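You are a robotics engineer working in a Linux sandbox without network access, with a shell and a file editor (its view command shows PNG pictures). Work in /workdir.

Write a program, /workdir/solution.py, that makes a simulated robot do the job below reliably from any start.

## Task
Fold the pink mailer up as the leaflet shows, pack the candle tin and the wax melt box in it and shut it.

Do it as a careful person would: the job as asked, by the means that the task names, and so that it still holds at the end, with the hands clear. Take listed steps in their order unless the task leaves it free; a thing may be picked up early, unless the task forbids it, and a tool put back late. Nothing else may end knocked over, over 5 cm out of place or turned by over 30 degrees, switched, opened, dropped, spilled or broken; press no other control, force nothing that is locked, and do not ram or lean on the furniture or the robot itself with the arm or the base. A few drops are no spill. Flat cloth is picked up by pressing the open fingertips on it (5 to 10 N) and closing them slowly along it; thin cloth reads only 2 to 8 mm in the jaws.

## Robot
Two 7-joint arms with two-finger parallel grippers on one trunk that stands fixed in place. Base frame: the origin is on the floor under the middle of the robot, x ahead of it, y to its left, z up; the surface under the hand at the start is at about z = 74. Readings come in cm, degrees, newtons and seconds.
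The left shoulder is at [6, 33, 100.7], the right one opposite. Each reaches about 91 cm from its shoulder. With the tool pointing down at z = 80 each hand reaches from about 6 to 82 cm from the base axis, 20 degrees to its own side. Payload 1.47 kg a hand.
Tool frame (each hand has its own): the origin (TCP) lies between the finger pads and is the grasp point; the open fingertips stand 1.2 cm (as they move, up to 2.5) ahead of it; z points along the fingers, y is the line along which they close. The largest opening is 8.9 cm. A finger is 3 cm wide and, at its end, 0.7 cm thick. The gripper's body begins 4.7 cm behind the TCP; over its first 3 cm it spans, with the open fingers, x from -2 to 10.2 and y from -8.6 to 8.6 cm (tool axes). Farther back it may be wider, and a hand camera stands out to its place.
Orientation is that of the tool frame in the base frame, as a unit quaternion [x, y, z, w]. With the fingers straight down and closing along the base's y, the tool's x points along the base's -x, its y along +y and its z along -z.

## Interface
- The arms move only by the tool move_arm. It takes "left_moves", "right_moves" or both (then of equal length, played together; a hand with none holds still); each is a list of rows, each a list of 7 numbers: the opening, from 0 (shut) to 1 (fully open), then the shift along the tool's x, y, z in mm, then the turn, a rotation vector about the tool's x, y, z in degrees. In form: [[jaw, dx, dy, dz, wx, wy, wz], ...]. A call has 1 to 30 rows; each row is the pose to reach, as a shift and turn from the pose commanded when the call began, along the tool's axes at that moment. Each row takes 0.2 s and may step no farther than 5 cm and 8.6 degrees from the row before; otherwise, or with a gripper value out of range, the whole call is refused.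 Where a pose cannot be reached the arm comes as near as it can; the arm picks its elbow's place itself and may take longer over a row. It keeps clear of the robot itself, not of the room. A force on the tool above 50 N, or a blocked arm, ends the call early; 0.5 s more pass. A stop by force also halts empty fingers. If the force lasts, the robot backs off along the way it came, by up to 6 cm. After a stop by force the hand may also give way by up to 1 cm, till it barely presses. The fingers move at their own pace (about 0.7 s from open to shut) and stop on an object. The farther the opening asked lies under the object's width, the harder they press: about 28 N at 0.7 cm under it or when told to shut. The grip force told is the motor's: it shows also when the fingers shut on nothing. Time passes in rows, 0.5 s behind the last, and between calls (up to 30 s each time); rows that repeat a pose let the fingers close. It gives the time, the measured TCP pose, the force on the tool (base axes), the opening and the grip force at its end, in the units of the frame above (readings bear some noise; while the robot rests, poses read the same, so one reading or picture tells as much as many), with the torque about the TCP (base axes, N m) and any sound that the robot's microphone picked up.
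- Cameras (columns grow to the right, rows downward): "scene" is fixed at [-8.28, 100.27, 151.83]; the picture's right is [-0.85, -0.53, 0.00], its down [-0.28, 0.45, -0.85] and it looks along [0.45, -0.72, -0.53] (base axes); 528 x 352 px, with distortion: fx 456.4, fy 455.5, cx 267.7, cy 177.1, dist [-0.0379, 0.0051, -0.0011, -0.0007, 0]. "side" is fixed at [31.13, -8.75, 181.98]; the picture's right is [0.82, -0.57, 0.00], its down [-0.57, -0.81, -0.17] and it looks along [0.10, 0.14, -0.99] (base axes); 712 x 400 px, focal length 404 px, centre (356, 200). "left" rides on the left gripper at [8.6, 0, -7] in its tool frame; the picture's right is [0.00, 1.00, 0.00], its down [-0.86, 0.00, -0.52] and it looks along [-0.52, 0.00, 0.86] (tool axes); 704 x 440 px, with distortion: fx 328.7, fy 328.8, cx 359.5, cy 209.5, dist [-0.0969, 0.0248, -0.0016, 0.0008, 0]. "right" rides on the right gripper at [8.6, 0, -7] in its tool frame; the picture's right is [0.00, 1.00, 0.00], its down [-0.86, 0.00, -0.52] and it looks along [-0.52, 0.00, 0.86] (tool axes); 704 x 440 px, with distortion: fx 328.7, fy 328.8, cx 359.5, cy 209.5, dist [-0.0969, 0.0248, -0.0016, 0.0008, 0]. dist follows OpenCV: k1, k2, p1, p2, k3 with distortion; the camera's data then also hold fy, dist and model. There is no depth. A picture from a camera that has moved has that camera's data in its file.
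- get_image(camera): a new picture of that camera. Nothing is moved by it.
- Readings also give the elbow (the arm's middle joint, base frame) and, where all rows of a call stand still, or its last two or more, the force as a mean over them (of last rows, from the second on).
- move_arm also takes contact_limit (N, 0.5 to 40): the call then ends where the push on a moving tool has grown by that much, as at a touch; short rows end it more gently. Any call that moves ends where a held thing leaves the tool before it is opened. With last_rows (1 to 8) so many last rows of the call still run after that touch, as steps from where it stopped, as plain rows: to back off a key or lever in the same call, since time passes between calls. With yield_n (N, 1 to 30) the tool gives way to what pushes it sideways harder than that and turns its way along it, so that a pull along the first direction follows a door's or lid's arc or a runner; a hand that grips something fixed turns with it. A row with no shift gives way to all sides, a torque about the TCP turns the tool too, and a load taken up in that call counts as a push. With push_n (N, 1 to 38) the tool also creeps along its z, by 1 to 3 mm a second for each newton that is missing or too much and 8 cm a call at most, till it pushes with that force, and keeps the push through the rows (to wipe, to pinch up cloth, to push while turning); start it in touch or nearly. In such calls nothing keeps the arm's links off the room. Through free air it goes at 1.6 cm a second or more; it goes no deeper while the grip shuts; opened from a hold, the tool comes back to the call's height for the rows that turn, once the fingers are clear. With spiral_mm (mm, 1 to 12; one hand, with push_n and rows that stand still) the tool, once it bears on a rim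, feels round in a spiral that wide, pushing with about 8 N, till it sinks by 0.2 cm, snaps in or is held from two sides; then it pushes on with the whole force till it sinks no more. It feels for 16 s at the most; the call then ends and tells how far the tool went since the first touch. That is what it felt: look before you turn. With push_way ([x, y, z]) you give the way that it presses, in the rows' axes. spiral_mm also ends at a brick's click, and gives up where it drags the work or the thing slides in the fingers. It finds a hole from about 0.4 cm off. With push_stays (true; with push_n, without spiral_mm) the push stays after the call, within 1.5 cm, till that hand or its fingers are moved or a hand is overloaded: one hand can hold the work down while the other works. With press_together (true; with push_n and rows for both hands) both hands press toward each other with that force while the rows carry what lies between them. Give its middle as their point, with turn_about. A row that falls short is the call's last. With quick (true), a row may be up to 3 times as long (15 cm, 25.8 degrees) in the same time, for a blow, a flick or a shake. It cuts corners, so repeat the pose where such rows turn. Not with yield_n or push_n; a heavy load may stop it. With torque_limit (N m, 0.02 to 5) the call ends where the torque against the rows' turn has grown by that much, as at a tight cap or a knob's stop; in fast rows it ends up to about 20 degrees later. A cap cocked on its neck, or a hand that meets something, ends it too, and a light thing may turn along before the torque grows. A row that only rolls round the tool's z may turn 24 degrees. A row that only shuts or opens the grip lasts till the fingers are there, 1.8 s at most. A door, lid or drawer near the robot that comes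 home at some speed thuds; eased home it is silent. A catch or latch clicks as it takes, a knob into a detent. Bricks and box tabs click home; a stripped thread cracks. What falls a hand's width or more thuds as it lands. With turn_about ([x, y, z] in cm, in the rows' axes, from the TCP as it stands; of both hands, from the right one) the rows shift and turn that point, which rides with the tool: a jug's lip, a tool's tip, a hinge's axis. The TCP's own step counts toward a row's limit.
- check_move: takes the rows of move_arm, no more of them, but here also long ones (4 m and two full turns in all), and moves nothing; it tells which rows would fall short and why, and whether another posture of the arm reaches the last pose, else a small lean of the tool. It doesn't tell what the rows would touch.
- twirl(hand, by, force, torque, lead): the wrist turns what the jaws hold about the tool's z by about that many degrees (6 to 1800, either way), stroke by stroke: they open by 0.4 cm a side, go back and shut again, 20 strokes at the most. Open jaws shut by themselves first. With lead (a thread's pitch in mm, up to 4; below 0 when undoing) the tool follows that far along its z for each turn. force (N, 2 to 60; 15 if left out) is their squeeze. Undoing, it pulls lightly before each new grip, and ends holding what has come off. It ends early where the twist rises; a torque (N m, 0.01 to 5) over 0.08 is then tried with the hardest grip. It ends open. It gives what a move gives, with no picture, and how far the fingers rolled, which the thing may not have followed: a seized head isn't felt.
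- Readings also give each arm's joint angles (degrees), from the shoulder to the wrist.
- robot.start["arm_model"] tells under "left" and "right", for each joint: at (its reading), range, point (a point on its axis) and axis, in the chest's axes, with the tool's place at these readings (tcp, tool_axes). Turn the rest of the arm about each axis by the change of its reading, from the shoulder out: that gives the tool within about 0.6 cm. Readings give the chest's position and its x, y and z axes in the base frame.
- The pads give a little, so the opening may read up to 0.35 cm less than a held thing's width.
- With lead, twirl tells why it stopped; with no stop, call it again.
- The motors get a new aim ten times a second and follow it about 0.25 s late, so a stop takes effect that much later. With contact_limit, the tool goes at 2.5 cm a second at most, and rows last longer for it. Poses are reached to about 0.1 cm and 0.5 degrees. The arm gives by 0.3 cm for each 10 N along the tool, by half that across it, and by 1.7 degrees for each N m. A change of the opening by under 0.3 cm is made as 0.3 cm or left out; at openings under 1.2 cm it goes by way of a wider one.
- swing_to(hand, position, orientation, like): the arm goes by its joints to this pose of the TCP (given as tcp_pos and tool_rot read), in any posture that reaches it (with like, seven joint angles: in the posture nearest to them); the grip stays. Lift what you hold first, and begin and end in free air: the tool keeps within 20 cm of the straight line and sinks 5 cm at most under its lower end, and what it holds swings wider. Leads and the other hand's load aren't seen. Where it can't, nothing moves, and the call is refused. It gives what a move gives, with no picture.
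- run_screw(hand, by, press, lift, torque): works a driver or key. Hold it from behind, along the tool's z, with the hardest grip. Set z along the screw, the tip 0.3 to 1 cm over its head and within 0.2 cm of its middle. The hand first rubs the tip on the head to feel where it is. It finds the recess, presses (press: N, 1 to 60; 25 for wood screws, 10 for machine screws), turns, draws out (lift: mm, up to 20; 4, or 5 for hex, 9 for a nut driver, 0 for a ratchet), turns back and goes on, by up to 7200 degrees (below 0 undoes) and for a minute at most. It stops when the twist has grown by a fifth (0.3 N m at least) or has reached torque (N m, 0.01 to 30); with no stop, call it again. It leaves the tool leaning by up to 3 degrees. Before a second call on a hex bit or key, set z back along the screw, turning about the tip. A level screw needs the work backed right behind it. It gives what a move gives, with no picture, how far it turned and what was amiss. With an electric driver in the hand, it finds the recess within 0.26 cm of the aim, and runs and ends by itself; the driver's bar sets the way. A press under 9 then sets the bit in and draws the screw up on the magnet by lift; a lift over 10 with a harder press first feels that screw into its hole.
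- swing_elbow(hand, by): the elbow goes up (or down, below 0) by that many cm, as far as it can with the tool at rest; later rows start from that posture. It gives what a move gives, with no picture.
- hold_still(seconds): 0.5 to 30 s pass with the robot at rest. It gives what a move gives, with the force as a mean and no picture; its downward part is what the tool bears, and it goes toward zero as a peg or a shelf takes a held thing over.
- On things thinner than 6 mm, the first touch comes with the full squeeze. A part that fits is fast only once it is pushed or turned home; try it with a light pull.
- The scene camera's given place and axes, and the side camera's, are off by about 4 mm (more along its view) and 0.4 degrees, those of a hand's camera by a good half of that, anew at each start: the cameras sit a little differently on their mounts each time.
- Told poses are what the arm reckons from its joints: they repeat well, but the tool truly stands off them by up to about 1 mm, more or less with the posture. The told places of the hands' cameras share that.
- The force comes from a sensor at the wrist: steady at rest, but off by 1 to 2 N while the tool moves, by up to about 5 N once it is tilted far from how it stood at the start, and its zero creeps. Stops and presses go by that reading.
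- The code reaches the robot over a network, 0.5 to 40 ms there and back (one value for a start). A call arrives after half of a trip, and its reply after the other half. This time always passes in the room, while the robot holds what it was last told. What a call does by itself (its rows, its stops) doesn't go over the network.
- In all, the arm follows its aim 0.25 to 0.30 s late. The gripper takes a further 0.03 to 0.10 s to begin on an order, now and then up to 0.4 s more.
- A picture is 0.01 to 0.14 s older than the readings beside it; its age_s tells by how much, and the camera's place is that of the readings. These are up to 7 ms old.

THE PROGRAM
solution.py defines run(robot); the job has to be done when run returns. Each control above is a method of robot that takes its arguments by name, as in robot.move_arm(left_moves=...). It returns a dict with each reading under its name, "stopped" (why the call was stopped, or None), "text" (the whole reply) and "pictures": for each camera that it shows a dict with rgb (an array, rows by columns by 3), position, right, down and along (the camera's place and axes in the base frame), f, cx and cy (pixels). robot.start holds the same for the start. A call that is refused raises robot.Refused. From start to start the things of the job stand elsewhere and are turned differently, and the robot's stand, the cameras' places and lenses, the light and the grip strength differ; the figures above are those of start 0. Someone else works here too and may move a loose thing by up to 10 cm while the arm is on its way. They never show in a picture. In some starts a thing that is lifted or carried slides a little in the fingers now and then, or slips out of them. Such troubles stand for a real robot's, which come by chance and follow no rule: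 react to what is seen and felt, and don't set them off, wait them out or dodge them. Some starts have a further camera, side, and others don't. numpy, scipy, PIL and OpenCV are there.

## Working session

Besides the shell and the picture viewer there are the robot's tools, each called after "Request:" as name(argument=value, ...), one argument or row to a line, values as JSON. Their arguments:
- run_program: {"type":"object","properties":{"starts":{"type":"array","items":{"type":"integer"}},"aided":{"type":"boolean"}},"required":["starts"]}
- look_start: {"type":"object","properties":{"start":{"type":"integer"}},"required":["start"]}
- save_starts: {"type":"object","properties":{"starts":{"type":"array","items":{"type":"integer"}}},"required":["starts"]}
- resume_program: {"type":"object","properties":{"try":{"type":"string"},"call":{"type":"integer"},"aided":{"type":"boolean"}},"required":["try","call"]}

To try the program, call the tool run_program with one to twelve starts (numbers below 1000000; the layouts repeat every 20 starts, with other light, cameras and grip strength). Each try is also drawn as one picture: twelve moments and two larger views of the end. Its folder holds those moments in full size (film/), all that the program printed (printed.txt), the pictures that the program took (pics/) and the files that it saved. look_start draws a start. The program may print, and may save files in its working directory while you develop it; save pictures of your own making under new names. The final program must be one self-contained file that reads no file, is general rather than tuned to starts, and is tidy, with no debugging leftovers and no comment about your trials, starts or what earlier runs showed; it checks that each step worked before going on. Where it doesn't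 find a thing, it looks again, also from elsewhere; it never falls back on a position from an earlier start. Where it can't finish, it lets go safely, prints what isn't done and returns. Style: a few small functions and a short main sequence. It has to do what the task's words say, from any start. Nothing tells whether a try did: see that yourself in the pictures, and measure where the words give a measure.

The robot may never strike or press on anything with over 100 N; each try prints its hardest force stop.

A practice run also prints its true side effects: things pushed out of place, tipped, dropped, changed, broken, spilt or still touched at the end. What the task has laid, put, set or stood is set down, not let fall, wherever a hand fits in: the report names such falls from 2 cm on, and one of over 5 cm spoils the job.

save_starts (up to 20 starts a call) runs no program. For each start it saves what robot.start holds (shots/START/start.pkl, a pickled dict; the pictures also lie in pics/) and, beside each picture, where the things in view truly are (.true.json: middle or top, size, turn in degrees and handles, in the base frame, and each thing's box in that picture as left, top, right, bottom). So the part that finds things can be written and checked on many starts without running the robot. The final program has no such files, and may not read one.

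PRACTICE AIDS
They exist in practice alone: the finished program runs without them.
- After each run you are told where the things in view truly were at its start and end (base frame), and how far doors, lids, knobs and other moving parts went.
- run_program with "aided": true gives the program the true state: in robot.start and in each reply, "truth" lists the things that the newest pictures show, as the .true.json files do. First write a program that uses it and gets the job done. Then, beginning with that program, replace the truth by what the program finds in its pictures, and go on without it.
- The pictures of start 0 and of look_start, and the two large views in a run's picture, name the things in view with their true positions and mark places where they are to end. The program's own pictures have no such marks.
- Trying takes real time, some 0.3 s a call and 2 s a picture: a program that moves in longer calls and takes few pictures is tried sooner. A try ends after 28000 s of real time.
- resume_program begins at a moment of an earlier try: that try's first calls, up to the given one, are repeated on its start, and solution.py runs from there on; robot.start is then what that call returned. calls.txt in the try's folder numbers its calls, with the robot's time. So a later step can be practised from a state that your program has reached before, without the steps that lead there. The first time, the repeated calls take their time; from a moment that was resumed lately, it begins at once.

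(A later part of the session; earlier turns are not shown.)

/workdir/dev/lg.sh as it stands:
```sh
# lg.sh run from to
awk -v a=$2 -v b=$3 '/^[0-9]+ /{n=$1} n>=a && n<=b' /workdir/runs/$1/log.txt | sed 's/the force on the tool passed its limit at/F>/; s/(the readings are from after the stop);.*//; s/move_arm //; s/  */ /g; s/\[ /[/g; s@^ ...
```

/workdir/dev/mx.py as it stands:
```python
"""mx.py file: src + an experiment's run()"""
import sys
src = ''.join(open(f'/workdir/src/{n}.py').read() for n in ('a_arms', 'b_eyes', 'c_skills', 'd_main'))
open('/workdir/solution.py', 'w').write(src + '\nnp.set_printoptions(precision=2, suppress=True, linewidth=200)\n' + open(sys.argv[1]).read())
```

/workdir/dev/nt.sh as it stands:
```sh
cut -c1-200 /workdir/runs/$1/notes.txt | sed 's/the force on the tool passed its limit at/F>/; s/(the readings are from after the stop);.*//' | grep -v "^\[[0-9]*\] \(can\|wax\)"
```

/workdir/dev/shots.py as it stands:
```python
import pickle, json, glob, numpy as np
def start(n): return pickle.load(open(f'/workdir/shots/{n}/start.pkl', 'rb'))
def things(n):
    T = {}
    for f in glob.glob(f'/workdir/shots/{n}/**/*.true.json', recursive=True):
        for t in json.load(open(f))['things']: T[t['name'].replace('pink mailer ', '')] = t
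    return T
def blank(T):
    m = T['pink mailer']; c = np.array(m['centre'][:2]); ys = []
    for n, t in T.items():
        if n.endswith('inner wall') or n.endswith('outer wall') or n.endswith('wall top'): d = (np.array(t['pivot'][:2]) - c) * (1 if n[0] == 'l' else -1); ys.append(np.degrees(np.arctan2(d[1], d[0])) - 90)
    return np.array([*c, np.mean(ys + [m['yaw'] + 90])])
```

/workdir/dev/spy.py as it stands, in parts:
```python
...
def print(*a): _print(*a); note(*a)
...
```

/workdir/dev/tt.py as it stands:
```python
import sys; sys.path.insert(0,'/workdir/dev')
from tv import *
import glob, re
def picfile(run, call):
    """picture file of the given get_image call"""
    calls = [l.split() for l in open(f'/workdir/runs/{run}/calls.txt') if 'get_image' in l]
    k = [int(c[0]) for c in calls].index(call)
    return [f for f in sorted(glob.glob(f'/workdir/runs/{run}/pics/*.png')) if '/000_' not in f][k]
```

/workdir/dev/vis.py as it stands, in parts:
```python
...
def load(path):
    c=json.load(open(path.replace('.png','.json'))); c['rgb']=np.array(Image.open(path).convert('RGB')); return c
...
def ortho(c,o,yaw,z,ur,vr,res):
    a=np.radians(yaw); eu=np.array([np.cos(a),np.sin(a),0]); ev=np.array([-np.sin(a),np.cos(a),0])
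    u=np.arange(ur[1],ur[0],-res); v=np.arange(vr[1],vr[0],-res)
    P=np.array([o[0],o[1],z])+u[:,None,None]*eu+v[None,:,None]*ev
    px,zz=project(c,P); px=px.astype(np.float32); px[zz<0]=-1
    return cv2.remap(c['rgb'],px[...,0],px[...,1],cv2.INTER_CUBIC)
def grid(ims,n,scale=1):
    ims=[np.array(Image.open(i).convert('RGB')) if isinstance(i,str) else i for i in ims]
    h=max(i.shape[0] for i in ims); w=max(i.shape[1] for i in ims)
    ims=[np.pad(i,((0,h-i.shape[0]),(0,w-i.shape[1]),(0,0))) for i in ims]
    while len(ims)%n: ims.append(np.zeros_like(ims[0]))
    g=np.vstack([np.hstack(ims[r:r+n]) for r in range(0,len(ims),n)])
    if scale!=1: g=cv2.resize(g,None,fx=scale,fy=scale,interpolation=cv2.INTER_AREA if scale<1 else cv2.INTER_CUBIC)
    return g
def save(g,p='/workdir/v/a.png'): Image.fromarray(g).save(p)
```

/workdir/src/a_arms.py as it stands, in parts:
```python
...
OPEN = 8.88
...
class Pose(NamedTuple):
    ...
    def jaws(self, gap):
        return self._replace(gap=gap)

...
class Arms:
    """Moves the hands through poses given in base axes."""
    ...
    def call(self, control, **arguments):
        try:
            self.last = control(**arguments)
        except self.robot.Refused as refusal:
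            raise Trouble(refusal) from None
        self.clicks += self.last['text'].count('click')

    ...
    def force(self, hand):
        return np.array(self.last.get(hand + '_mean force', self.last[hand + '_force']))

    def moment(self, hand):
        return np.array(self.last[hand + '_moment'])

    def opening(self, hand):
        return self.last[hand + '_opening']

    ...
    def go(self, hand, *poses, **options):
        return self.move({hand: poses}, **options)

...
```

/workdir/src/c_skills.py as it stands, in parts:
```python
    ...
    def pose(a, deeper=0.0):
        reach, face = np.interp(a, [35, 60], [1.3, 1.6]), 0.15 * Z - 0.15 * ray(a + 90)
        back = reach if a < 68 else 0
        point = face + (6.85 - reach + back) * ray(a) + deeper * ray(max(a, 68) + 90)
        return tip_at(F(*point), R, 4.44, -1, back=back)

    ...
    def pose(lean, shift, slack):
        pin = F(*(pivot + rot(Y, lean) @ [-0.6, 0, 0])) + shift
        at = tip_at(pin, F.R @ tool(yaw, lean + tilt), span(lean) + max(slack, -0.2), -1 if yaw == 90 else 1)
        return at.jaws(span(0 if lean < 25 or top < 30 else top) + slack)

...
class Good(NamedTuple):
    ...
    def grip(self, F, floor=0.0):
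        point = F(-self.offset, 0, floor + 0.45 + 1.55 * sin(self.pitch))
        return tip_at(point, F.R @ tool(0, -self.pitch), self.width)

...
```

Request:
resume_program(
  try="056_start4",
  call=67,
)

```text
start 4: the program ran to its end; ended at 115 s after 35 calls; force stops 0; side effects: mailer is still touched; picture: runs/060_start4/film.png
truly, at the start (base frame, cm): pink mailer middle [39.5, 19.5, 74.1], turned -118.0 degrees; candle tin middle [46.0, -11.5, 75.3], turned 74.0 degrees; pink mailer inside top [39.8, 19.3, 74.3], turned -118.0 degrees; wax melt box middle [53.5, -22.2, 75.0], turned -32.0 degrees; pink mailer front wall middle [31.5, 23.7, 74.1], turned to 0.0 degrees (shut 90.0, open 0.0); pink mailer left outer wall middle [45.5, 30.8, 74.1], turned to -0.0 degrees (shut 90.0, open 0.0); pink mailer back wall middle [47.5, 15.2, 74.1], turned to -0.0 degrees (shut 90.0, open 0.0); pink mailer left front ear middle [36.9, 33.8, 74.1], turned to -0.0 degrees (shut 90.0, open 0.0); pink mailer left back ear middle [52.8, 25.5, 74.1], turned to 0.0 degrees (shut 90.0, open 0.0); pink mailer right inner wall middle [30.0, 1.5, 74.1], turned to 0.0 degrees (shut 90.0, open 0.0); pink mailer left wall top middle [47.2, 34.1, 74.1], turned to 0.0 degrees (shut 90.0, open 0.0); pink mailer right back ear middle [42.0, 5.1, 74.1], turned to 0.0 degrees (shut 90.0, open 0.0); pink mailer right wall top middle [31.7, 4.8, 74.1], turned to 0.0 degrees (shut 90.0, open 0.0); pink mailer right lid wing middle [50.4, 1.5, 74.1], turned to 0.0 degrees (shut 90.0, open 0.0); pink mailer right outer wall middle [33.5, 8.1, 74.1], turned to -0.0 degrees (shut 90.0, open 0.0); pink mailer right front ear middle [26.2, 13.5, 74.1],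 turned to -0.0 degrees (shut 90.0, open 0.0)
truly, at the end (base frame, cm): pink mailer middle [31.5, 12.1, 74.1], turned -91.0 degrees; candle tin middle [58.5, -12.0, 75.3], turned 115.0 degrees; pink mailer inside top [31.9, 12.1, 74.3], turned -91.0 degrees; wax melt box middle [58.3, -25.0, 75.0], turned -20.0 degrees; pink mailer back wall middle [40.6, 12.0, 74.1], turned to 0.0 degrees (shut 90.0, open 0.0); pink mailer left back ear middle [40.6, 23.5, 74.1], turned to 0.0 degrees (shut 90.0, open 0.0); pink mailer left outer wall middle [31.7, 24.9, 74.1], turned to 0.0 degrees (shut 90.0, open 0.0); pink mailer left wall top middle [31.7, 28.7, 74.2], turned to 0.1 degrees (shut 90.0, open 0.0); pink mailer front wall middle [22.4, 12.2, 74.2], turned to 0.0 degrees (shut 90.0, open 0.0); pink mailer left front ear middle [22.7, 23.7, 74.2], turned to 0.0 degrees (shut 90.0, open 0.0); pink mailer right front ear middle [22.4, 0.7, 74.2], turned to 0.0 degrees (shut 90.0, open 0.0); pink mailer left inner wall middle [31.8, 32.4, 74.2], turned to 0.0 degrees (shut 90.0, open 0.0); pink mailer left lid wing middle [49.7, 22.6, 74.2], turned to 0.1 degrees (shut 90.0, open 0.0); pink mailer lid middle [49.5, 11.8, 74.2], turned to 0.0 degrees (shut 90.0, open 0.0); pink mailer right outer wall middle [31.3, -0.7, 74.2], turned to 0.0 degrees (shut 90.0, open 0.0); pink mailer right back ear middle [40.3, 0.5, 74.2], turned to 0.0 degrees (shut 90.0, open 0.0)
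truly, parts that move: pink mailer front wall turns from 90 (shut) to 0 (open) degrees: 0 at the start, 0 to 0 on the way, 0 at the end; pink mailer left outer wall turns from 90 (shut) to 0 (open) degrees: -0 at the start, -0 to -0 on the way, 0 at the end; pink mailer back wall turns from 90 (shut) to 0 (open) degrees: -0 at the start, -0 to -0 on the way, 0 at the end; pink mailer left front ear turns from 90 (shut) to 0 (open) degrees: -0 at the start, -0 to -0 on the way, 0 at the end; pink mailer left back ear turns from 90 (shut) to 0 (open) degrees: 0 at the start, 0 to 0 on the way, 0 at the end; pink mailer right inner wall turns from 90 (shut) to 0 (open) degrees: 0 at the start, 0 to 0 on the way, 0 at the end; pink mailer left wall top turns from 90 (shut) to 0 (open) degrees: 0 at the start, 0 to 0.1 on the way, 0.1 at the end; pink mailer right back ear turns from 90 (shut) to 0 (open) degrees: 0 at the start, 0 to 0 on the way, 0 at the end
```

```bash
cd /workdir && cat runs/060_start4/o.txt
```

```text
('open', 31.4, 12.2, -1) right hand would fall short: row 12, 13, 14, 15 (row 12: the arm would meet the robot's body; short by 1.9 cm and 0.0 degrees; another posture of the 
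('open', 31.4, 12.2, 0) right hand would fall short: row 12, 13, 14, 15 (row 12: the arm would meet the robot's body; short by 1.9 cm and 0.0 degrees; another posture of the 
('open', 31.24, 12, 0) right hand would fall short: row 12, 13, 14, 15 (row 12: the arm would meet the robot's body; short by 1.9 cm and 0.0 degrees; another posture of the 
('open', 31.24, 12, 2) right hand would fall short: row 12, 13, 14, 15 (row 12: the arm would meet the robot's body; short by 1.9 cm and 0.0 degrees; another posture of the 
('open', 31.8, 12.2, -1) right hand would fall short: row 12, 13, 14, 15 (row 12: the arm would meet the robot's body; short by 1.9 cm and 0.0 degrees; another posture of the 
('open', 31.0, 12.2, 0) right hand would fall short: row 12, 13, 14, 15 (row 12: the arm would meet the robot's body; short by 1.9 cm and 0.0 degrees; another posture of the 
('open', 30.6, 12.2, 0) right hand would fall short: row 12, 13, 14, 15 (row 12: the arm would meet the robot's body; short by 1.9 cm and 0.0 degrees; another posture of the 
('open', 31.4, 9, -1) right hand would fall short: row 12, 13, 14, 15 (row 12: the arm would meet the robot's body; short by 1.9 cm and 0.0 degrees; another posture of the 
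('open', 31.4, 15, -1) right hand would fall short: row 12, 13, 14, 15 (row 12: the arm would meet the robot's body; short by 1.9 cm and 0.0 degrees; another posture of the 
('open', 33, 12, 0) right hand would fall short: row 12 (row 12: the arm would meet the robot's body; short by 1.5 cm and 0.0 degrees; another posture of the arm reaches 
('open', 36, 12, 0) every row is in reach
('half', 31.4, 12.2, -1) every row is in reach
('half', 31.4, 12.2, 0) every row is in reach
('half', 31.24, 12, 0) every row is in reach
('half', 31.24, 12, 2) every row is in reach
('half', 31.8, 12.2, -1) every row is in reach
('half', 31.0, 12.2, 0) every row is in reach
('half', 30.6, 12.2, 0) right hand would fall short: row 12 (row 12: the arm would meet the robot's body; short by 1.8 cm and 0.0 degrees; another posture of the arm reaches 
('half', 31.4, 9, -1) every row is in reach
('half', 31.4, 15, -1) every row is in reach
('half', 33, 12, 0) every row is in reach
('half', 36, 12, 0) every row is in reach
[38.6, 4.3, 38.4, 134.3, -36.3, 43.3, 14.0]
('near', 31.4, 12.2, -1) every row is in reach
('near', 31.4, 12.2, 0) every row is in reach
('near', 31.24, 12, 0) every row is in reach
('near', 31.24, 12, 2) every row is in reach
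('near', 31.8, 12.2, -1) every row is in reach
('near', 31.0, 12.2, 0) every row is in reach
('near', 30.6, 12.2, 0) right hand would fall short: row 5 (row 5: the arm would meet the robot's body; short by 1.7 cm and 0.0 degrees; another posture of the arm reaches th
('near', 31.4, 9, -1) every row is in reach
('near', 31.4, 15, -1) every row is in reach
('near', 33, 12, 0) every row is in reach
('near', 36, 12, 0) every row is in reach
```

```bash
cd /workdir && cat dev/tv.py dev/vis.py | head -120; ls runs/056_start1/pics | head -20; grep get_image runs/056_start1/calls.txt | head -12
```

```text
import sys, time; sys.path.insert(0, '/workdir/dev')
from shots import start, things
import shots, vis
exec(open('/workdir/src/a_arms.py').read() + open('/workdir/src/b_eyes.py').read())
np.set_printoptions(precision=2, suppress=True, linewidth=160)
def overlay(v, state):
    im = v.camera['rgb'].copy(); m = v.silhouette(shape(state))
    im[v.pink] = (im[v.pink] * 0.7 + np.array([70, 0, 30])).astype(np.uint8)
    cv2.drawContours(im, cv2.findContours(m, cv2.RETR_LIST, cv2.CHAIN_APPROX_NONE)[0], -1, (0, 255, 255), 1)
    return im
import numpy as np, cv2, json, glob
from PIL import Image
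def load(path):
    c=json.load(open(path.replace('.png','.json'))); c['rgb']=np.array(Image.open(path).convert('RGB')); return c
def project(c,P):
    d=np.asarray(P,float)-np.array(c['position']); z=d@np.array(c['along']); x=d@np.array(c['right'])/z; y=d@np.array(c['down'])/z
    k=c.get('dist')
    if k is not None:
        r2=np.minimum(x*x+y*y,3.0); g=1+k[0]*r2+k[1]*r2*r2
        x,y=x*g+2*k[2]*x*y+k[3]*(r2+2*x*x), y*g+k[2]*(r2+2*y*y)+2*k[3]*x*y
    return np.stack([c['cx']+c['f']*x, c['cy']+c.get('fy',c['f'])*y],-1), z
def ortho(c,o,yaw,z,ur,vr,res):
    a=np.radians(yaw); eu=np.array([np.cos(a),np.sin(a),0]); ev=np.array([-np.sin(a),np.cos(a),0])
    u=np.arange(ur[1],ur[0],-res); v=np.arange(vr[1],vr[0],-res)
    P=np.array([o[0],o[1],z])+u[:,None,None]*eu+v[None,:,None]*ev
    px,zz=project(c,P); px=px.astype(np.float32); px[zz<0]=-1
    return cv2.remap(c['rgb'],px[...,0],px[...,1],cv2.INTER_CUBIC)
def grid(ims,n,scale=1):
    ims=[np.array(Image.open(i).convert('RGB')) if isinstance(i,str) else i for i in ims]
    h=max(i.shape[0] for i in ims); w=max(i.shape[1] for i in ims)
    ims=[np.pad(i,((0,h-i.shape[0]),(0,w-i.shape[1]),(0,0))) for i in ims]
    while len(ims)%n: ims.append(np.zeros_like(ims[0]))
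    g=np.vstack([np.hstack(ims[r:r+n]) for r in range(0,len(ims),n)])
    if scale!=1: g=cv2.resize(g,None,fx=scale,fy=scale,interpolation=cv2.INTER_AREA if scale<1 else cv2.INTER_CUBIC)
    return g
def save(g,p='/workdir/v/a.png'): Image.fromarray(g).save(p)
000_left.json
000_left.png
000_right.json
000_right.png
000_scene.json
000_scene.png
000_side.json
000_side.png
004_right.json
004_right.png
005_left.json
005_left.png
009_right.json
009_right.png
010_left.json
010_left.png
014_right.json
014_right.png
015_left.json
015_left.png
3 8.8 s get_image
4 8.9 s get_image
7 14.8 s get_image
8 14.9 s get_image
11 21.1 s get_image
12 21.1 s get_image
16 31.0 s get_image
23 43.9 s get_image
25 46.5 s get_image
27 49.8 s get_image
29 53.0 s get_image
31 57.3 s get_image
```

```bash
cd /workdir && cat > /tmp/o1.py <<'EOF'
import sys; sys.path.insert(0,'/workdir/dev')
from tt import *
ims=[]
for st in (1,4,8,10,15):
    run=f'056_start{st}'
    for c in (3,7,11):
        cam=vis.load(picfile(run,c))
        im=vis.ortho(cam,(0,0),0,74,(15,85),(-48,12),0.25)
        ims.append(im)
vis.save(vis.grid(ims,6))
EOF
python3 /tmp/o1.py
```

```text
(no output)
```

View /workdir/v/a.png

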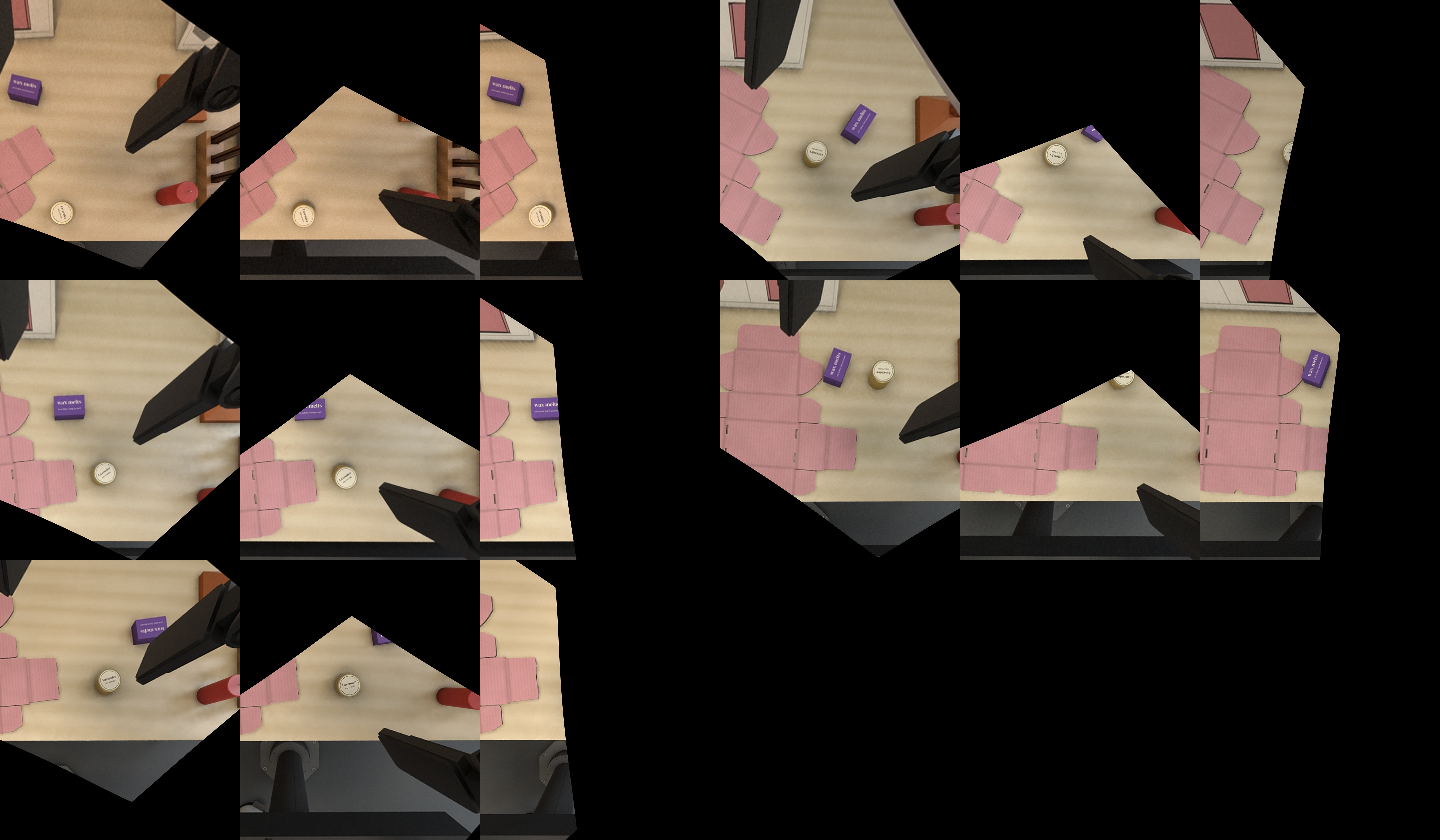

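```bash
cd /workdir && for s in 0 1 2 4 5 6 7 8 10 15; do echo "--- $s"; sh dev/nt.sh 056_start$s | grep -E "F>|Setback|Stopping|FIXED" | cut -c1-150; done
```

```text
--- 0
[160] bend_ear stopped in row 13 (right hand): F> 50 N 
[160] Setback: stopped in row 13 (right hand): F> 50 N 
[199] (41.2,12.2,0.0) e(0.1,-0.1,-0.2) LFE=88/70 ROW=90/90 RWT=82/90 RIW=97/90 FIXED LFE
[206] lock heard: click, click | stopped in row 6 (left hand): F> 50 N 
[206] Setback: stopped in row 6 (left hand): F> 50 N 
[212] (41.0,12.2,0.0) e(0.2,-0.1,-0.2) LOW=90/90 LWT=83/90 LIW=96/90 RWT=81/90 RIW=99/90 FIXED RWT
[303] (41.4,12.2,0.0) e(0.1,-0.1,-0.1) LWT=82/90 LIW=97/90 RIW=99/90 FIXED RIW
--- 1
[221] lock heard: click, click | stopped in row 8 (left hand): F> 59 N 
[221] Setback: stopped in row 8 (left hand): F> 59 N 
[252] Setback: the candle tin is nowhere to be seen
[285] Setback: the candle tin is nowhere to be seen
[318] Setback: the candle tin is nowhere to be seen
[360] Setback: the candle tin is nowhere to be seen
[411] Setback: the candle tin is nowhere to be seen
[444] Setback: the candle tin is nowhere to be seen
[486] Setback: the candle tin is nowhere to be seen
[499] Stopping: a step failed again and again. Not done: packing, the wings and the tuck flap, shutting the lid.
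--- 2
[177] bend_ear stopped in row 13 (right hand): F> 50 N 
[177] Setback: stopped in row 13 (right hand): F> 50 N 
[228] lock heard: click, click | stopped in row 6 (left hand): F> 50 N 
[228] Setback: stopped in row 6 (left hand): F> 50 N 
--- 4
[68] Setback: the right hand fell short
[79] Setback: the right hand fell short
[90] Setback: the right hand fell short
[151] Setback: the edge slipped off the pad
[254] (41.3,12.3,0.3) e(-0.0,0.1,-0.0) LFE=88/73 ROW=90/90 FIXED LFE
--- 5
[146] (37.6,11.9,0.0) e(-0.0,0.1,0.4) lid=1/3 TF=4/17 FIXED TF
[204] (41.5,12.3,0.3) e(0.0,0.1,0.1) LFE=89/79 ROW=90/89 RWT=86/90 FIXED LFE
[211] lock heard: click, click | stopped in row 8 (left hand): F> 64 N 
[211] Setback: stopped in row 8 (left hand): F> 64 N 
[251] Setback: the wax melt box slipped out
--- 6
[210] (41.4,12.0,0.0) e(0.1,-0.0,-0.4) LFE=88/71 LBE=88/83 ROW=90/90 FIXED LFE
--- 7
[197] lock heard: click, click | stopped in row 12 (left hand): F> 55 N 
[197] Setback: stopped in row 12 (left hand): F> 55 N 
--- 8
[30] Setback: the wax melt box is not in the jaws
[38] Setback: the wax melt box is not in the jaws
[47] Setback: the wax melt box is not in the jaws
[56] Setback: the wax melt box is not in the jaws
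[58] Stopping: a step failed again and again. Not done: making room, the front wall, loosening the inner walls, the back wall, the ears, the side wall
--- 10
[63] Setback: the edge slipped off the pad
[143] (41.5,12.3,-0.3) e(-0.2,-0.3,-0.4) LFE=90/79 LBE=87/86 LIW=16/12 FIXED LFE
[171] Setback: the wall is not in the jaws
[176] (42.0,12.4,0.0) e(-0.2,-0.2,-0.1) TF=4/57 LBE=87/83 RFE=68/62 RBE=67/63 RIW=18/10 FIXED TF
[182] lift stopped in row 11 (right hand): F> 50 N 
[182] Setback: stopped in row 11 (right hand): F> 50 N 
[187] (41.9,12.4,1.0) e(-0.2,-0.2,-0.7) TF=4/52 RIW=18/8 FIXED TF RIW
[208] (42.0,12.4,0.8) e(-0.2,-0.4,-0.5) LFE=90/61 LBE=85/80 ROW=90/91 FIXED LFE
[215] lock heard: click, click | stopped in row 12 (left hand): F> 64 N 
[215] Setback: stopped in row 12 (left hand): F> 64 N 
--- 15
```

```bash
cd /workdir && sh dev/lg.sh 056_start0 156 161; echo; sh dev/lg.sh 056_start0 183 207; echo; for s in 1 2 4 5 6 7 10 15; do echo "-- $s"; grep -A2 "lock" runs/056_start$s/log.txt | grep -E "lock|^   [lr] " | awk '/lock/{printf "\n%s %s ", $1, ($0 ~ /click/ ? "CLICK" gsub(/click/,"") : "")} /^   r/{match($0,/p=\[[^]]*\]/); p=substr($0,RSTART,RLENGTH); match($0,/F=\[[^]]*\]/); printf "%s %s %s %s", p, substr($0,RSTART,RLENGTH), $(NF-8), ""}' | sed 's/  */ /g' | cut -c1-100 | head -12; echo; done
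```

```text
156 fold_ears/hold t=376.2 
 l p=[41.33 16.95 77.67] F=[0.2 -0.2 -0.3] o=0.0 g=22.9 q=[3 6 19 149 25 22 89]
157 bear/feel t=377.8 stopped in row 6 (left hand): touch
 l p=[41.45 16.9 77.02] F=[0. -0.3 0.1] o=0.0 g=22.4 q=[3 7 19 149 25 21 88]
158 press/bear t=378.9 
 l p=[41.45 16.89 76.98] F=[-5.35 0.59 13.81] o=0.0 g=22.4 q=[3 7 19 149 24 21 89]
159 hold/press t=379.9 
 l p=[41.43 16.9 76.98] F=[0.4 0.6 11.4] o=0.0 g=21.8 q=[3 7 19 149 25 20 88]
160 fold_ears/bend_ear t=382.8 stopped in row 13 (right hand): F> 50 N 
 r p=[50.73 -4.17 76.58] F=[0. 0.5 1.3] o=0.0 g=0.1 q=[28 34 -13 121 92 61 -149]
[160] bend_ear stopped in row 13 (right hand): F> 50 N 
[160] Setback: stopped in row 13 (right hand): F> 50 N 
161 fold_ears/let_go t=384.0 
 l p=[41.41 16.94 77.45] F=[0.27 -0.21 -0.32] o=1.48 g=0.0 q=[3 6 19 150 25 21 88]
 r p=[50.74 -4.24 77.09] F=[-0.2 0.41 0.3 ] o=0.0 g=0.1 q=[28 33 -13 121 92 61 -148]

183 bear/feel t=445.9 stopped in row 6 (left hand): touch
 l p=[41.23 18.03 77.04] F=[-0.6 -0.3 0.6] o=0.0 g=22.9 q=[4 6 17 150 26 22 87]
184 press/bear t=447.0 
 l p=[41.25 18.01 76.97] F=[-4.63 1.39 13.81] o=0.0 g=22.3 q=[4 6 17 150 26 21 87]
185 hold/press t=448.0 
 l p=[41.24 18.02 76.98] F=[1.3 -1. 11.3] o=0.0 g=22.1 q=[4 6 17 150 26 21 86]
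186 fold_side_walls/lift t=454.6 
 l p=[41.22 18.04 76.98] F=[0.9 -0.3 11.5] o=0.0 g=21.9 q=[4 6 17 150 26 21 86]
 r p=[41.78 2.37 83.54] F=[0.2 -0.2 1.2] o=6.44 g=0.4 q=[144 -36 -109 139 -11 11 -144]
187 fold_side_walls/lift t=456.7 
 l p=[41.21 18.04 76.98] F=[0.9 -0.5 11.3] o=0.0 g=22.1 q=[4 6 17 150 26 21 86]
 r p=[41.74 3.9 82.3 ] F=[-0.4 -0.2 1.6] o=4.12 g=0.9 q=[168 -26 -125 127 -20 29 -125]
188 fold_side_walls/pull_upright t=458.5 
 l p=[41.65 21.62 83.53] F=[0.3 -0.6 -0.3] o=6.8 g=0.0 q=[0 -7 16 150 13 35 95]
189 bear/feel t=460.4 stopped in row 7 (left hand): touch
 l p=[41.68 21.61 82.85] F=[-0.6 -0.3 2. ] o=6.84 g=0.2 q=[0 -6 16 150 13 33 95]
190 pull_upright/bear t=462.1 
 l p=[41.71 21.64 82.47] F=[0.3 -0.13 5.66] o=6.8 g=1.3 q=[0 -5 16 150 13 32 95]
191 fold_side_walls/pull_upright t=464.3 
 l p=[41.43 21.71 81.46] F=[-1.85 0.78 15.73] o=1.88 g=0.8 q=[0 -3 16 150 12 32 96]
192 fold_side_walls/roll t=467.6 
 l p=[41.41 21.68 81.45] F=[-1.7 0.9 15.9] o=1.88 g=0.9 q=[0 -3 16 150 12 32 96]
 r p=[40.84 3.18 79.74] F=[-1.4 -4.2 16.8] o=1.12 g=13.9 q=[168 -37 -114 127 -78 50 -74]
193 fold_side_walls/lock t=468.9 stopped in row 4 (right hand): the held thing left the tool; 
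 r p=[40.62 3.18 78.15] F=[-1.59 -3.24 14.9 ] o=1.0 g=4.5 q=[170 -39 -116 127 -80 50 -72]
194 fold_side_walls/lock t=470.4 heard: click, click | stopped in row 5 (right hand): the held thing left the tool; 
 r p=[40.64 3.2 77.85] F=[-3.82 -9.67 21.66] o=1.0 g=6.4 q=[170 -40 -116 126 -80 51 -73]
195 fold_side_walls/lock t=472.1 
 r p=[40.64 3.25 78.58] F=[-0.32 0.31 -0.49] o=2.72 g=0.1 q=[168 -40 -114 127 -80 52 -73]
196 look/withdraw t=475.3 
 l p=[39.04 31.96 99.93] F=[0.11 -0.16 -0.13] o=8.88 g=0.0 q=[-6 -28 0 138 12 71 80]
 r p=[39.34 -7.84 100.11] F=[-0.38 -0.2 -0.12] o=8.88 g=0.0 q=[115 -50 -64 127 -40 73 -82]
197 face/swing t=479.9 
 r p=[39.25 -7.96 100. ] F=[-0.1 0.1 -0.1] o=8.88 g=0.1 q=[33 -16 -1 130 11 60 117]
[199] (41.2,12.2,0.0) e(0.1,-0.1,-0.2) LFE=88/70 ROW=90/90 RWT=82/90 RIW=97/90 FIXED LFE
200 face/swing t=485.6 
 l p=[39.3 32.17 99.93] F=[0.4 -0.6 0.1] o=8.88 g=0.0 q=[24 -31 -26 138 -1 70 -148]
201 face/swing t=491.0 
 r p=[39.27 -7.88 99.97] F=[-0.1 0.3 -0.1] o=8.88 g=0.0 q=[35 -16 -3 130 11 60 -122]
202 fold_side_walls/clamp t=494.3 
 r p=[41.14 3.14 79.86] F=[-0.31 0.06 -0.4 ] o=0.96 g=18.5 q=[42 17 5 129 -29 26 -108]
203 fold_side_walls/lift t=500.5 
 l p=[41.85 21.76 83.6 ] F=[0.7 1.4 0.2] o=6.36 g=0.1 q=[86 -61 -92 149 -42 41 -150]
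204 fold_side_walls/lift t=502.6 
 l p=[41.86 20.14 82.4 ] F=[-0.4 0.3 1.6] o=4.12 g=0.1 q=[98 -42 -88 147 -45 42 -135]
205 fold_side_walls/roll t=506.0 
 l p=[41.09 21.09 79.31] F=[-0.4 2.3 11.3] o=1.0 g=8.2 q=[89 -6 -79 157 -78 9 -95]
206 fold_side_walls/lock t=507.5 heard: click, click | stopped in row 6 (left hand): F> 50 N 
 l p=[40.94 21.15 77.89] F=[-1.28 2.61 18.07] o=0.96 g=7.2 q=[84 5 -74 158 -67 0 -101]
[206] lock heard: click, click | stopped in row 6 (left hand): F> 50 N 
[206] Setback: stopped in row 6 (left hand): F> 50 N 
207 fold_side_walls/let_go t=508.6 
 l p=[41.11 21.14 78.35] F=[0.24 -0.42 -0.2 ] o=2.52 g=0.1 q=[87 3 -77 158 -72 1 -98]
 r p=[41.14 3.12 80.41] F=[-0.12 0.09 -0.29] o=2.48 g=0.0 q=[42 16 6 129 -28 27 -108]

-- 1

205 p=[40.74 3.13 77.97] F=[-3.95 -9.21 31.4 ] g=6.9 
206 p=[40.76 3.14 77.95] F=[ -4.6 -10.66 37.68] g=7.2 
207 p=[40.75 3.11 77.99] F=[1.2 0.9 6.4] g=5.2 
208 p=[40.78 3.15 77.95] F=[ -3.85 -11.03 34.97] g=6.8 
209 CLICK2 p=[40.74 3.11 77.81] F=[-3.46 -9.93 35.72] g=5.6 
210 p=[40.84 3.12 78.52] F=[ 0.11 -0.23 0.55] g=0.1 
221 CLICK2 p=[41.05 2.85 79.84] F=[-0.73 -0.22 2. ] g=18.6 
[221] CLICK2 

-- 2

210 p=[41.05 3.22 78.04] F=[ -3.77 -13.12 31.78] g=9.0 
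211 p=[41.07 3.24 78.02] F=[ -4.22 -15.37 37.92] g=8.7 
212 p=[41.06 3.22 78.04] F=[ 1.9 -2. 6.3] g=7.8 
213 p=[40.97 3.19 78.03] F=[ -2.41 -12.45 29.2 ] g=6.2 
214 p=[41.12 3.39 77.92] F=[ -5.06 -13.5 34.16] g=7.5 
215 p=[41.11 3.36 77.88] F=[ 1.6 -0.3 4.3] g=6.3 
216 CLICK2 p=[41.06 3.42 77.81] F=[-2.2 -7.39 22.02] g=6.1 
217 p=[41.17 3.5 78.51] F=[-0.22 -0.35 0.38] g=0.0 
228 CLICK2 
[228] CLICK2 

-- 4

248 p=[40.72 3.14 78.06] F=[-2.24 -6.94 23.09] g=0.3 
249 CLICK2 p=[40.87 3.39 77.74] F=[ -4.4 -10.3 33.71] g=6.8 
[249] CLICK2 
250 p=[40.84 3.51 77.77] F=[ 0. -1.03 18.37] g=0.0 
261 CLICK2 
[261] CLICK2 
262 

-- 5

198 p=[41. 3.09 78.54] F=[-0.4 -1.21 11.19] g=7.6 
199 CLICK2 p=[41.15 3.34 77.93] F=[-3.22 -7.13 16.67] g=5.5 
200 p=[41.13 3.37 78.65] F=[-0.02 0.36 0.11] g=0.1 
211 CLICK2 
[211] CLICK2 

-- 6

198 p=[40.87 3.07 77.99] F=[ -3.43 -11.02 31.34] g=7.4 
199 p=[40.89 3.09 77.97] F=[ -4.79 -13.65 37.72] g=7.6 
200 p=[40.88 3.05 78.01] F=[2.6 0.4 6.2] g=6.2 
201 p=[40.9 3.1 77.97] F=[ -2.58 -12.03 34.66] g=7.4 
202 p=[40.91 3.11 77.96] F=[ -2.65 -13. 37.94] g=7.7 
203 p=[40.9 3.08 78. ] F=[2.7 0.1 6.7] g=5.9 
204 p=[40.92 3.12 77.96] F=[ -2.22 -11.62 34.94] g=7.1 
205 CLICK2 p=[40.79 3.11 77.83] F=[ -2.32 -12.4 37.52] g=6.2 
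206 p=[40.89 3.16 78.58] F=[0.32 0.02 0.21] g=0.0 
217 CLICK2 
218 

-- 7

182 p=[40.99 3.19 77.99] F=[ -3.87 -11.25 31.75] g=13.5 
183 p=[41.01 3.2 77.99] F=[ -4.9 -13.41 37.89] g=14.3 
184 p=[40.96 3.11 78.01] F=[ 1.7 -1.4 5.8] g=10.8 
185 CLICK2 p=[41. 3.18 77.79] F=[ -3.28 -11.72 34.41] g=11.1 
[185] CLICK2 
186 p=[40.95 3.33 77.81] F=[ 0.05 -3.92 16.98] g=0.0 
197 CLICK2 
[197] CLICK2 

-- 10

200 p=[41.29 3.4 78. ] F=[-3.82 -9.17 31.37] g=8.3 
201 p=[41.3 3.41 77.98] F=[ -4.4 -10.65 37.92] g=7.9 
202 p=[41.3 3.38 78. ] F=[1.1 1.7 7. ] g=5.8 
203 CLICK2 p=[41.32 3.4 77.86] F=[-1.97 -5.2 22.42] g=5.9 
204 p=[41.35 3.45 78.65] F=[-0.24 0.66 -0.04] g=0.1 
215 CLICK2 
[215] CLICK2 

-- 15

187 p=[46.14 3.19 77.98] F=[ -4.15 -13.86 31.12] g=8.0 
188 p=[46.16 3.22 77.97] F=[ -5.9 -16.43 37.79] g=8.0 
189 p=[46.15 3.18 77.99] F=[ 3.1 -1.6 7.5] g=6.2 
190 p=[46.17 3.23 77.95] F=[ -4.01 -14.93 34.92] g=8.1 
191 CLICK2 p=[46.1 3.23 77.84] F=[ -2.33 -13. 33.57] g=6.6 
192 p=[46.22 3.28 78.53] F=[ 0.47 -0.93 0.02] g=0.0 
203 CLICK2 
204 
```

```bash
cd /workdir && sh dev/lg.sh 056_start6 196 198
cat > dev/x3.py <<'EOF'
def run(robot):
    arms = Arms(robot); out = open('o.txt', 'w', buffering=1); hand = 'right'
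    arms.pose[hand] = arms.pose[hand].jaws(0.75); arms.pose['left'] = arms.pose['left'].jaws(1.88)
    def show(tag):
        print(tag, arms.last['time'], np.array(arms.last[hand + '_tcp_pos']), arms.force(hand), arms.opening(hand), arms.grip(hand), 'clicks', arms.clicks, (arms.last['stopped'] or '')[:50], [l for l in arms.last['text'].split('\n') if 'hardest' in l], file=out)
    def push(n, gap, rows=8):
        arms.go(hand, *[arms.pose[hand].jaws(gap)] * rows, holding=True, push_n=n, push_way=(-Z @ arms.pose[hand].R).tolist()); show(f'push {n} {gap}')
    show('start')
    push(22, 0.75); push(22, 0.75)
    push(8, 0.75, 4); push(8, 0.1, 4)
    for k in range(3):
        if arms.clicks < 2: push(22, 0.1)
    for k in range(3):
        if arms.clicks < 2: push(34, 0.75)
EOF
python3 dev/mx.py dev/x3.py
```

```text
196 fold_side_walls/pull_upright t=474.2 
 l p=[41.54 21.52 81.42] F=[-0.33 0.03 11.33] o=1.85 g=0.0 q=[0 -3 17 150 12 32 96]
197 fold_side_walls/roll t=478.1 
 l p=[41.53 21.51 81.42] F=[-1.4 0.7 12.1] o=1.79 g=0.1 q=[0 -3 17 150 12 32 96]
 r p=[40.93 3.06 79.5 ] F=[0. -2.8 11.9] o=1.09 g=8.6 q=[168 -37 -115 127 -78 50 -73]
198 fold_side_walls/lock t=481.1 
 l p=[41.54 21.5 81.43] F=[-0.42 0.87 11.22] o=1.79 g=0.0 q=[0 -3 16 150 12 32 96]
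 r p=[40.87 3.07 77.99] F=[-3.43 -11.02 31.34] o=1.01 g=7.4 q=[170 -40 -116 127 -80 50 -72]
```

Request:
resume_program(
  try="056_start6",
  call=197,
)

```text
start 6: the program ran to its end; ended at 498 s after 10 calls; force stops 0; side effects: mailer left front ear is still touched; mailer left back ear is still touched; mailer right side is still touched; mailer right roll is still touched; mailer left dust is still touched; picture: runs/061_start6/film.png
truly, at the start (base frame, cm): pink mailer middle [38.9, 25.4, 74.1], turned -128.0 degrees; candle tin middle [39.2, -11.4, 75.3], turned 171.0 degrees; pink mailer inside top [39.2, 25.1, 74.3], turned -128.0 degrees; wax melt box middle [50.3, -7.8, 75.0], turned -5.0 degrees; pink mailer right lid wing middle [46.3, 5.7, 74.1], turned to 0.0 degrees (shut 90.0, open 0.0); pink mailer tuck flap middle [59.7, 8.8, 74.1], turned to -0.0 degrees (shut 90.0, open 0.0); pink mailer right back ear middle [38.7, 10.8, 74.1], turned to 0.0 degrees (shut 90.0, open 0.0); pink mailer front wall middle [31.8, 31.0, 74.1], turned to 0.0 degrees (shut 90.0, open 0.0); pink mailer lid middle [53.0, 14.2, 74.1], turned to -0.0 degrees (shut 90.0, open 0.0); pink mailer back wall middle [46.0, 19.7, 74.1], turned to -0.0 degrees (shut 90.0, open 0.0); pink mailer left front ear middle [39.0, 40.0, 74.1], turned to -0.0 degrees (shut 90.0, open 0.0); pink mailer left outer wall middle [46.8, 35.4, 74.1], turned to -0.0 degrees (shut 90.0, open 0.0); pink mailer right front ear middle [24.7, 21.9, 74.1], turned to -0.0 degrees (shut 90.0, open 0.0); pink mailer right outer wall middle [30.9, 15.3, 74.1], turned to -0.0 degrees (shut 90.0, open 0.0); red pillar candle middle [35.9, -34.0, 77.5], turned 90.0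 degrees; pink mailer left back ear middle [53.0, 28.8, 74.1], turned to 0.0 degrees (shut 90.0, open 0.0)
truly, at the end (base frame, cm): pink mailer middle [41.4, 12.0, 74.1], turned -90.0 degrees; candle tin middle [53.4, -25.2, 75.3], turned -152.0 degrees; pink mailer inside top [41.8, 12.0, 74.3], turned -90.0 degrees; wax melt box middle [58.3, -15.0, 75.0], turned -20.0 degrees; pink mailer right inner wall middle [41.4, 3.3, 77.9], turned to 108.7 degrees (shut 90.0, open 0.0); pink mailer right outer wall middle [41.4, 2.7, 77.6], turned to 89.9 degrees (shut 90.0, open 0.0); pink mailer right front ear middle [38.3, 3.0, 77.4], turned to 89.5 degrees (shut 90.0, open 0.0); pink mailer right wall top middle [41.4, 3.0, 81.2], turned to 70.7 degrees (shut 90.0, open 0.0); pink mailer right back ear middle [44.5, 3.0, 77.5], turned to 89.5 degrees (shut 90.0, open 0.0); pink mailer left back ear middle [44.6, 21.0, 77.5], turned to 90.8 degrees (shut 90.0, open 0.0); pink mailer left front ear middle [38.3, 20.9, 77.4], turned to 92.8 degrees (shut 90.0, open 0.0); pink mailer left outer wall middle [41.4, 24.8, 74.2], turned to 0.1 degrees (shut 90.0, open 0.0); pink mailer left lid wing middle [47.6, 22.7, 86.5], turned to -2.0 degrees (shut 90.0, open 0.0); pink mailer left wall top middle [41.4, 28.6, 74.2], turned to -0.7 degrees (shut 90.0, open 0.0); pink mailer front wall middle [35.8, 12.0, 77.6], turned to 91.2 degrees (shut 90.0, open 0.0); pink mailer back wall middle [47.1, 12.0, 77.6], turned to 89.0 degrees (shut 90.0, open 0.0)
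truly, parts that move: pink mailer right lid wing turns from 90 (shut) to 0 (open) degrees: 0 at the start, 0 to 0.3 on the way, 0.2 at the end; pink mailer tuck flap turns from 90 (shut) to 0 (open) degrees: -0 at the start, -38.3 to 72.5 on the way, 2 at the end; pink mailer right back ear turns from 90 (shut) to 0 (open) degrees: 0 at the start, -2.9 to 137.7 on the way, 89.5 at the end; pink mailer front wall turns from 90 (shut) to 0 (open) degrees: 0 at the start, 0 to 137.5 on the way, 91.2 at the end; pink mailer lid turns from 90 (shut) to 0 (open) degrees: -0 at the start, -2.8 to 6.7 on the way, -2.8 at the end; pink mailer back wall turns from 90 (shut) to 0 (open) degrees: -0 at the start, -0 to 136.7 on the way, 89 at the end; pink mailer left front ear turns from 90 (shut) to 0 (open) degrees: -0 at the start, -5.1 to 150.8 on the way, 92.8 at the end; pink mailer left outer wall turns from 90 (shut) to 0 (open) degrees: -0 at the start, -0.1 to 0.3 on the way, 0.1 at the end
```

```bash
cd /workdir && cat runs/061_start6/o.txt
```

```text
start 478.1 [40.92  3.08 79.5 ] [ 0.  -2.8 11.9] 1.09 8.4 clicks 0  []
push 22 0.75 480.3 [40.9   2.99 78.16] [ 0.16 -4.97 15.74] 0.92 5.4 clicks 0  []
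push 22 0.75 482.5 [40.88  3.02 78.09] [-0.4  -6.96 21.81] 0.95 5.8 clicks 0  []
push 8 0.75 483.8 [40.88  3.01 78.1 ] [ 1.55 -2.2   9.78] 0.95 5.7 clicks 0  []
push 8 0.1 485.4 [40.88  3.01 78.09] [ 1.   -2.34  8.22] 0.95 28.3 clicks 0  []
push 22 0.1 487.6 [40.88  3.01 78.09] [-1.58 -8.11 21.41] 0.95 28.1 clicks 0  []
push 22 0.1 489.8 [40.88  3.02 78.09] [-1.72 -8.51 22.24] 0.92 27.9 clicks 0  []
push 22 0.1 491.9 [40.88  3.02 78.09] [-0.67 -7.69 21.82] 0.95 27.8 clicks 0  []
push 34 0.75 494.1 [40.92  3.03 77.99] [ -3.14 -12.05  32.49] 0.95 5.7 clicks 0  []
push 34 0.75 496.3 [40.93  3.05 77.97] [ -2.51 -11.07  33.98] 0.95 6.2 clicks 0  []
push 34 0.75 498.4 [40.93  3.06 77.96] [ -2.39 -11.1   33.94] 0.95 6.1 clicks 0  []
```

```bash
cd /workdir && cat > dev/x3.py <<'EOF'
def run(robot):
    arms = Arms(robot); out = open('o.txt', 'w', buffering=1); hand = 'right'
    arms.pose[hand] = arms.pose[hand].jaws(0.75); arms.pose['left'] = arms.pose['left'].jaws(1.88)
    def show(tag):
        print(tag, arms.last['time'], np.array(arms.last[hand + '_tcp_pos']), arms.force(hand), arms.moment(hand), arms.opening(hand), arms.grip(hand), 'clicks', arms.clicks, (arms.last['stopped'] or '')[:50], [l for l in arms.last['text'].split('\n') if 'hardest' in l], file=out)
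    def push(n, gap, rows=8):
        arms.go(hand, *[arms.pose[hand].jaws(gap)] * rows, holding=True, push_n=n, push_way=(-Z @ arms.pose[hand].R).tolist()); show(f'push {n} {gap}')
    def nudge(d, h=hand):
        d = np.array(d, float); R = arms.pose[h].R
        arms.call(robot.move_arm, **{h + '_moves': [[arms.pose[h].gap / OPEN, *(10 * d @ R).tolist(), 0, 0, 0]] * 3}); show(f'nudge {h} {d}')
    show('start')
    push(22, 0.75); push(22, 0.75); push(30, 0.75)
    for k in range(5):
        if arms.clicks < 2: nudge((0, -0.2, 0))
    for k in range(6):
        if arms.clicks < 2 and np.linalg.norm(arms.force(hand)) < 44: nudge((0, 0, -0.15))
EOF
python3 dev/mx.py dev/x3.py
```

```text
(no output)
```

Request:
resume_program(
  try="056_start6",
  call=197,
)

```text
start 6: the program ran to its end; ended at 497 s after 14 calls; force stops 0; side effects: mailer left front ear is still touched; mailer left back ear is still touched; mailer right side is still touched; mailer right roll is still touched; mailer right inner is still touched; mailer left dust is still touched; picture: runs/062_start6/film.png
truly, at the start (base frame, cm): pink mailer middle [38.9, 25.4, 74.1], turned -128.0 degrees; candle tin middle [39.2, -11.4, 75.3], turned 171.0 degrees; pink mailer inside top [39.2, 25.1, 74.3], turned -128.0 degrees; wax melt box middle [50.3, -7.8, 75.0], turned -5.0 degrees; pink mailer right lid wing middle [46.3, 5.7, 74.1], turned to 0.0 degrees (shut 90.0, open 0.0); pink mailer tuck flap middle [59.7, 8.8, 74.1], turned to -0.0 degrees (shut 90.0, open 0.0); pink mailer right back ear middle [38.7, 10.8, 74.1], turned to 0.0 degrees (shut 90.0, open 0.0); pink mailer front wall middle [31.8, 31.0, 74.1], turned to 0.0 degrees (shut 90.0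, open 0.0); pink mailer lid middle [53.0, 14.2, 74.1], turned to -0.0 degrees (shut 90.0, open 0.0); pink mailer back wall middle [46.0, 19.7, 74.1], turned to -0.0 degrees (shut 90.0, open 0.0); pink mailer left front ear middle [39.0, 40.0, 74.1], turned to -0.0 degrees (shut 90.0, open 0.0); pink mailer left outer wall middle [46.8, 35.4, 74.1], turned to -0.0 degrees (shut 90.0, open 0.0); pink mailer right front ear middle [24.7, 21.9, 74.1], turned to -0.0 degrees (shut 90.0, open 0.0); pink mailer right outer wall middle [30.9, 15.3, 74.1], turned to -0.0 degrees (shut 90.0, open 0.0); red pillar candle middle [35.9, -34.0, 77.5], turned 90.0 degrees; pink mailer left back ear middle [53.0, 28.8, 74.1], turned to 0.0 degrees (shut 90.0, open 0.0)
truly, at the end (base frame, cm): pink mailer middle [41.4, 11.9, 74.1], turned -90.0 degrees; candle tin middle [53.4, -25.2, 75.3], turned -152.0 degrees; pink mailer inside top [41.8, 11.9, 74.3], turned -90.0 degrees; wax melt box middle [58.3, -15.0, 75.0], turned -20.0 degrees; pink mailer right inner wall middle [41.3, 3.2, 77.7], turned to 94.1 degrees (shut 90.0, open 0.0); pink mailer right outer wall middle [41.3, 2.6, 77.6], turned to 89.6 degrees (shut 90.0, open 0.0); pink mailer right front ear middle [38.3, 2.9, 77.4], turned to 89.5 degrees (shut 90.0, open 0.0); pink mailer right wall top middle [41.3, 2.9, 81.1], turned to 86.2 degrees (shut 90.0, open 0.0); pink mailer right back ear middle [44.5, 2.9, 77.5], turned to 89.5 degrees (shut 90.0, open 0.0); pink mailer left back ear middle [44.6, 20.9, 77.5], turned to 90.2 degrees (shut 90.0, open 0.0); pink mailer left front ear middle [38.3, 20.8, 77.4], turned to 92.2 degrees (shut 90.0, open 0.0); pink mailer left outer wall middle [41.4, 24.7, 74.2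], turned to 0.1 degrees (shut 90.0, open 0.0); pink mailer left lid wing middle [47.6, 22.7, 86.5], turned to -2.0 degrees (shut 90.0, open 0.0); pink mailer left wall top middle [41.4, 28.5, 74.2], turned to -0.7 degrees (shut 90.0, open 0.0); pink mailer front wall middle [35.8, 11.9, 77.6], turned to 91.1 degrees (shut 90.0, open 0.0); pink mailer back wall middle [47.1, 11.9, 77.6], turned to 89.0 degrees (shut 90.0, open 0.0)
truly, parts that move: pink mailer right lid wing turns from 90 (shut) to 0 (open) degrees: 0 at the start, 0 to 0.2 on the way, 0.2 at the end; pink mailer tuck flap turns from 90 (shut) to 0 (open) degrees: -0 at the start, -0 to -0 on the way, -0 at the end; pink mailer right back ear turns from 90 (shut) to 0 (open) degrees: 0 at the start, 0 to 90 on the way, 89.5 at the end; pink mailer front wall turns from 90 (shut) to 0 (open) degrees: 0 at the start, 0 to 91.3 on the way, 91.1 at the end; pink mailer lid turns from 90 (shut) to 0 (open) degrees: -0 at the start, -0 to -0 on the way, -0 at the end; pink mailer back wall turns from 90 (shut) to 0 (open) degrees: -0 at the start, -0 to 89.1 on the way, 89 at the end; pink mailer left front ear turns from 90 (shut) to 0 (open) degrees: -0 at the start, -0 to 92.3 on the way, 92.2 at the end; pink mailer left outer wall turns from 90 (shut) to 0 (open) degrees: -0 at the start, -0 to 0.1 on the way, 0.1 at the end
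```

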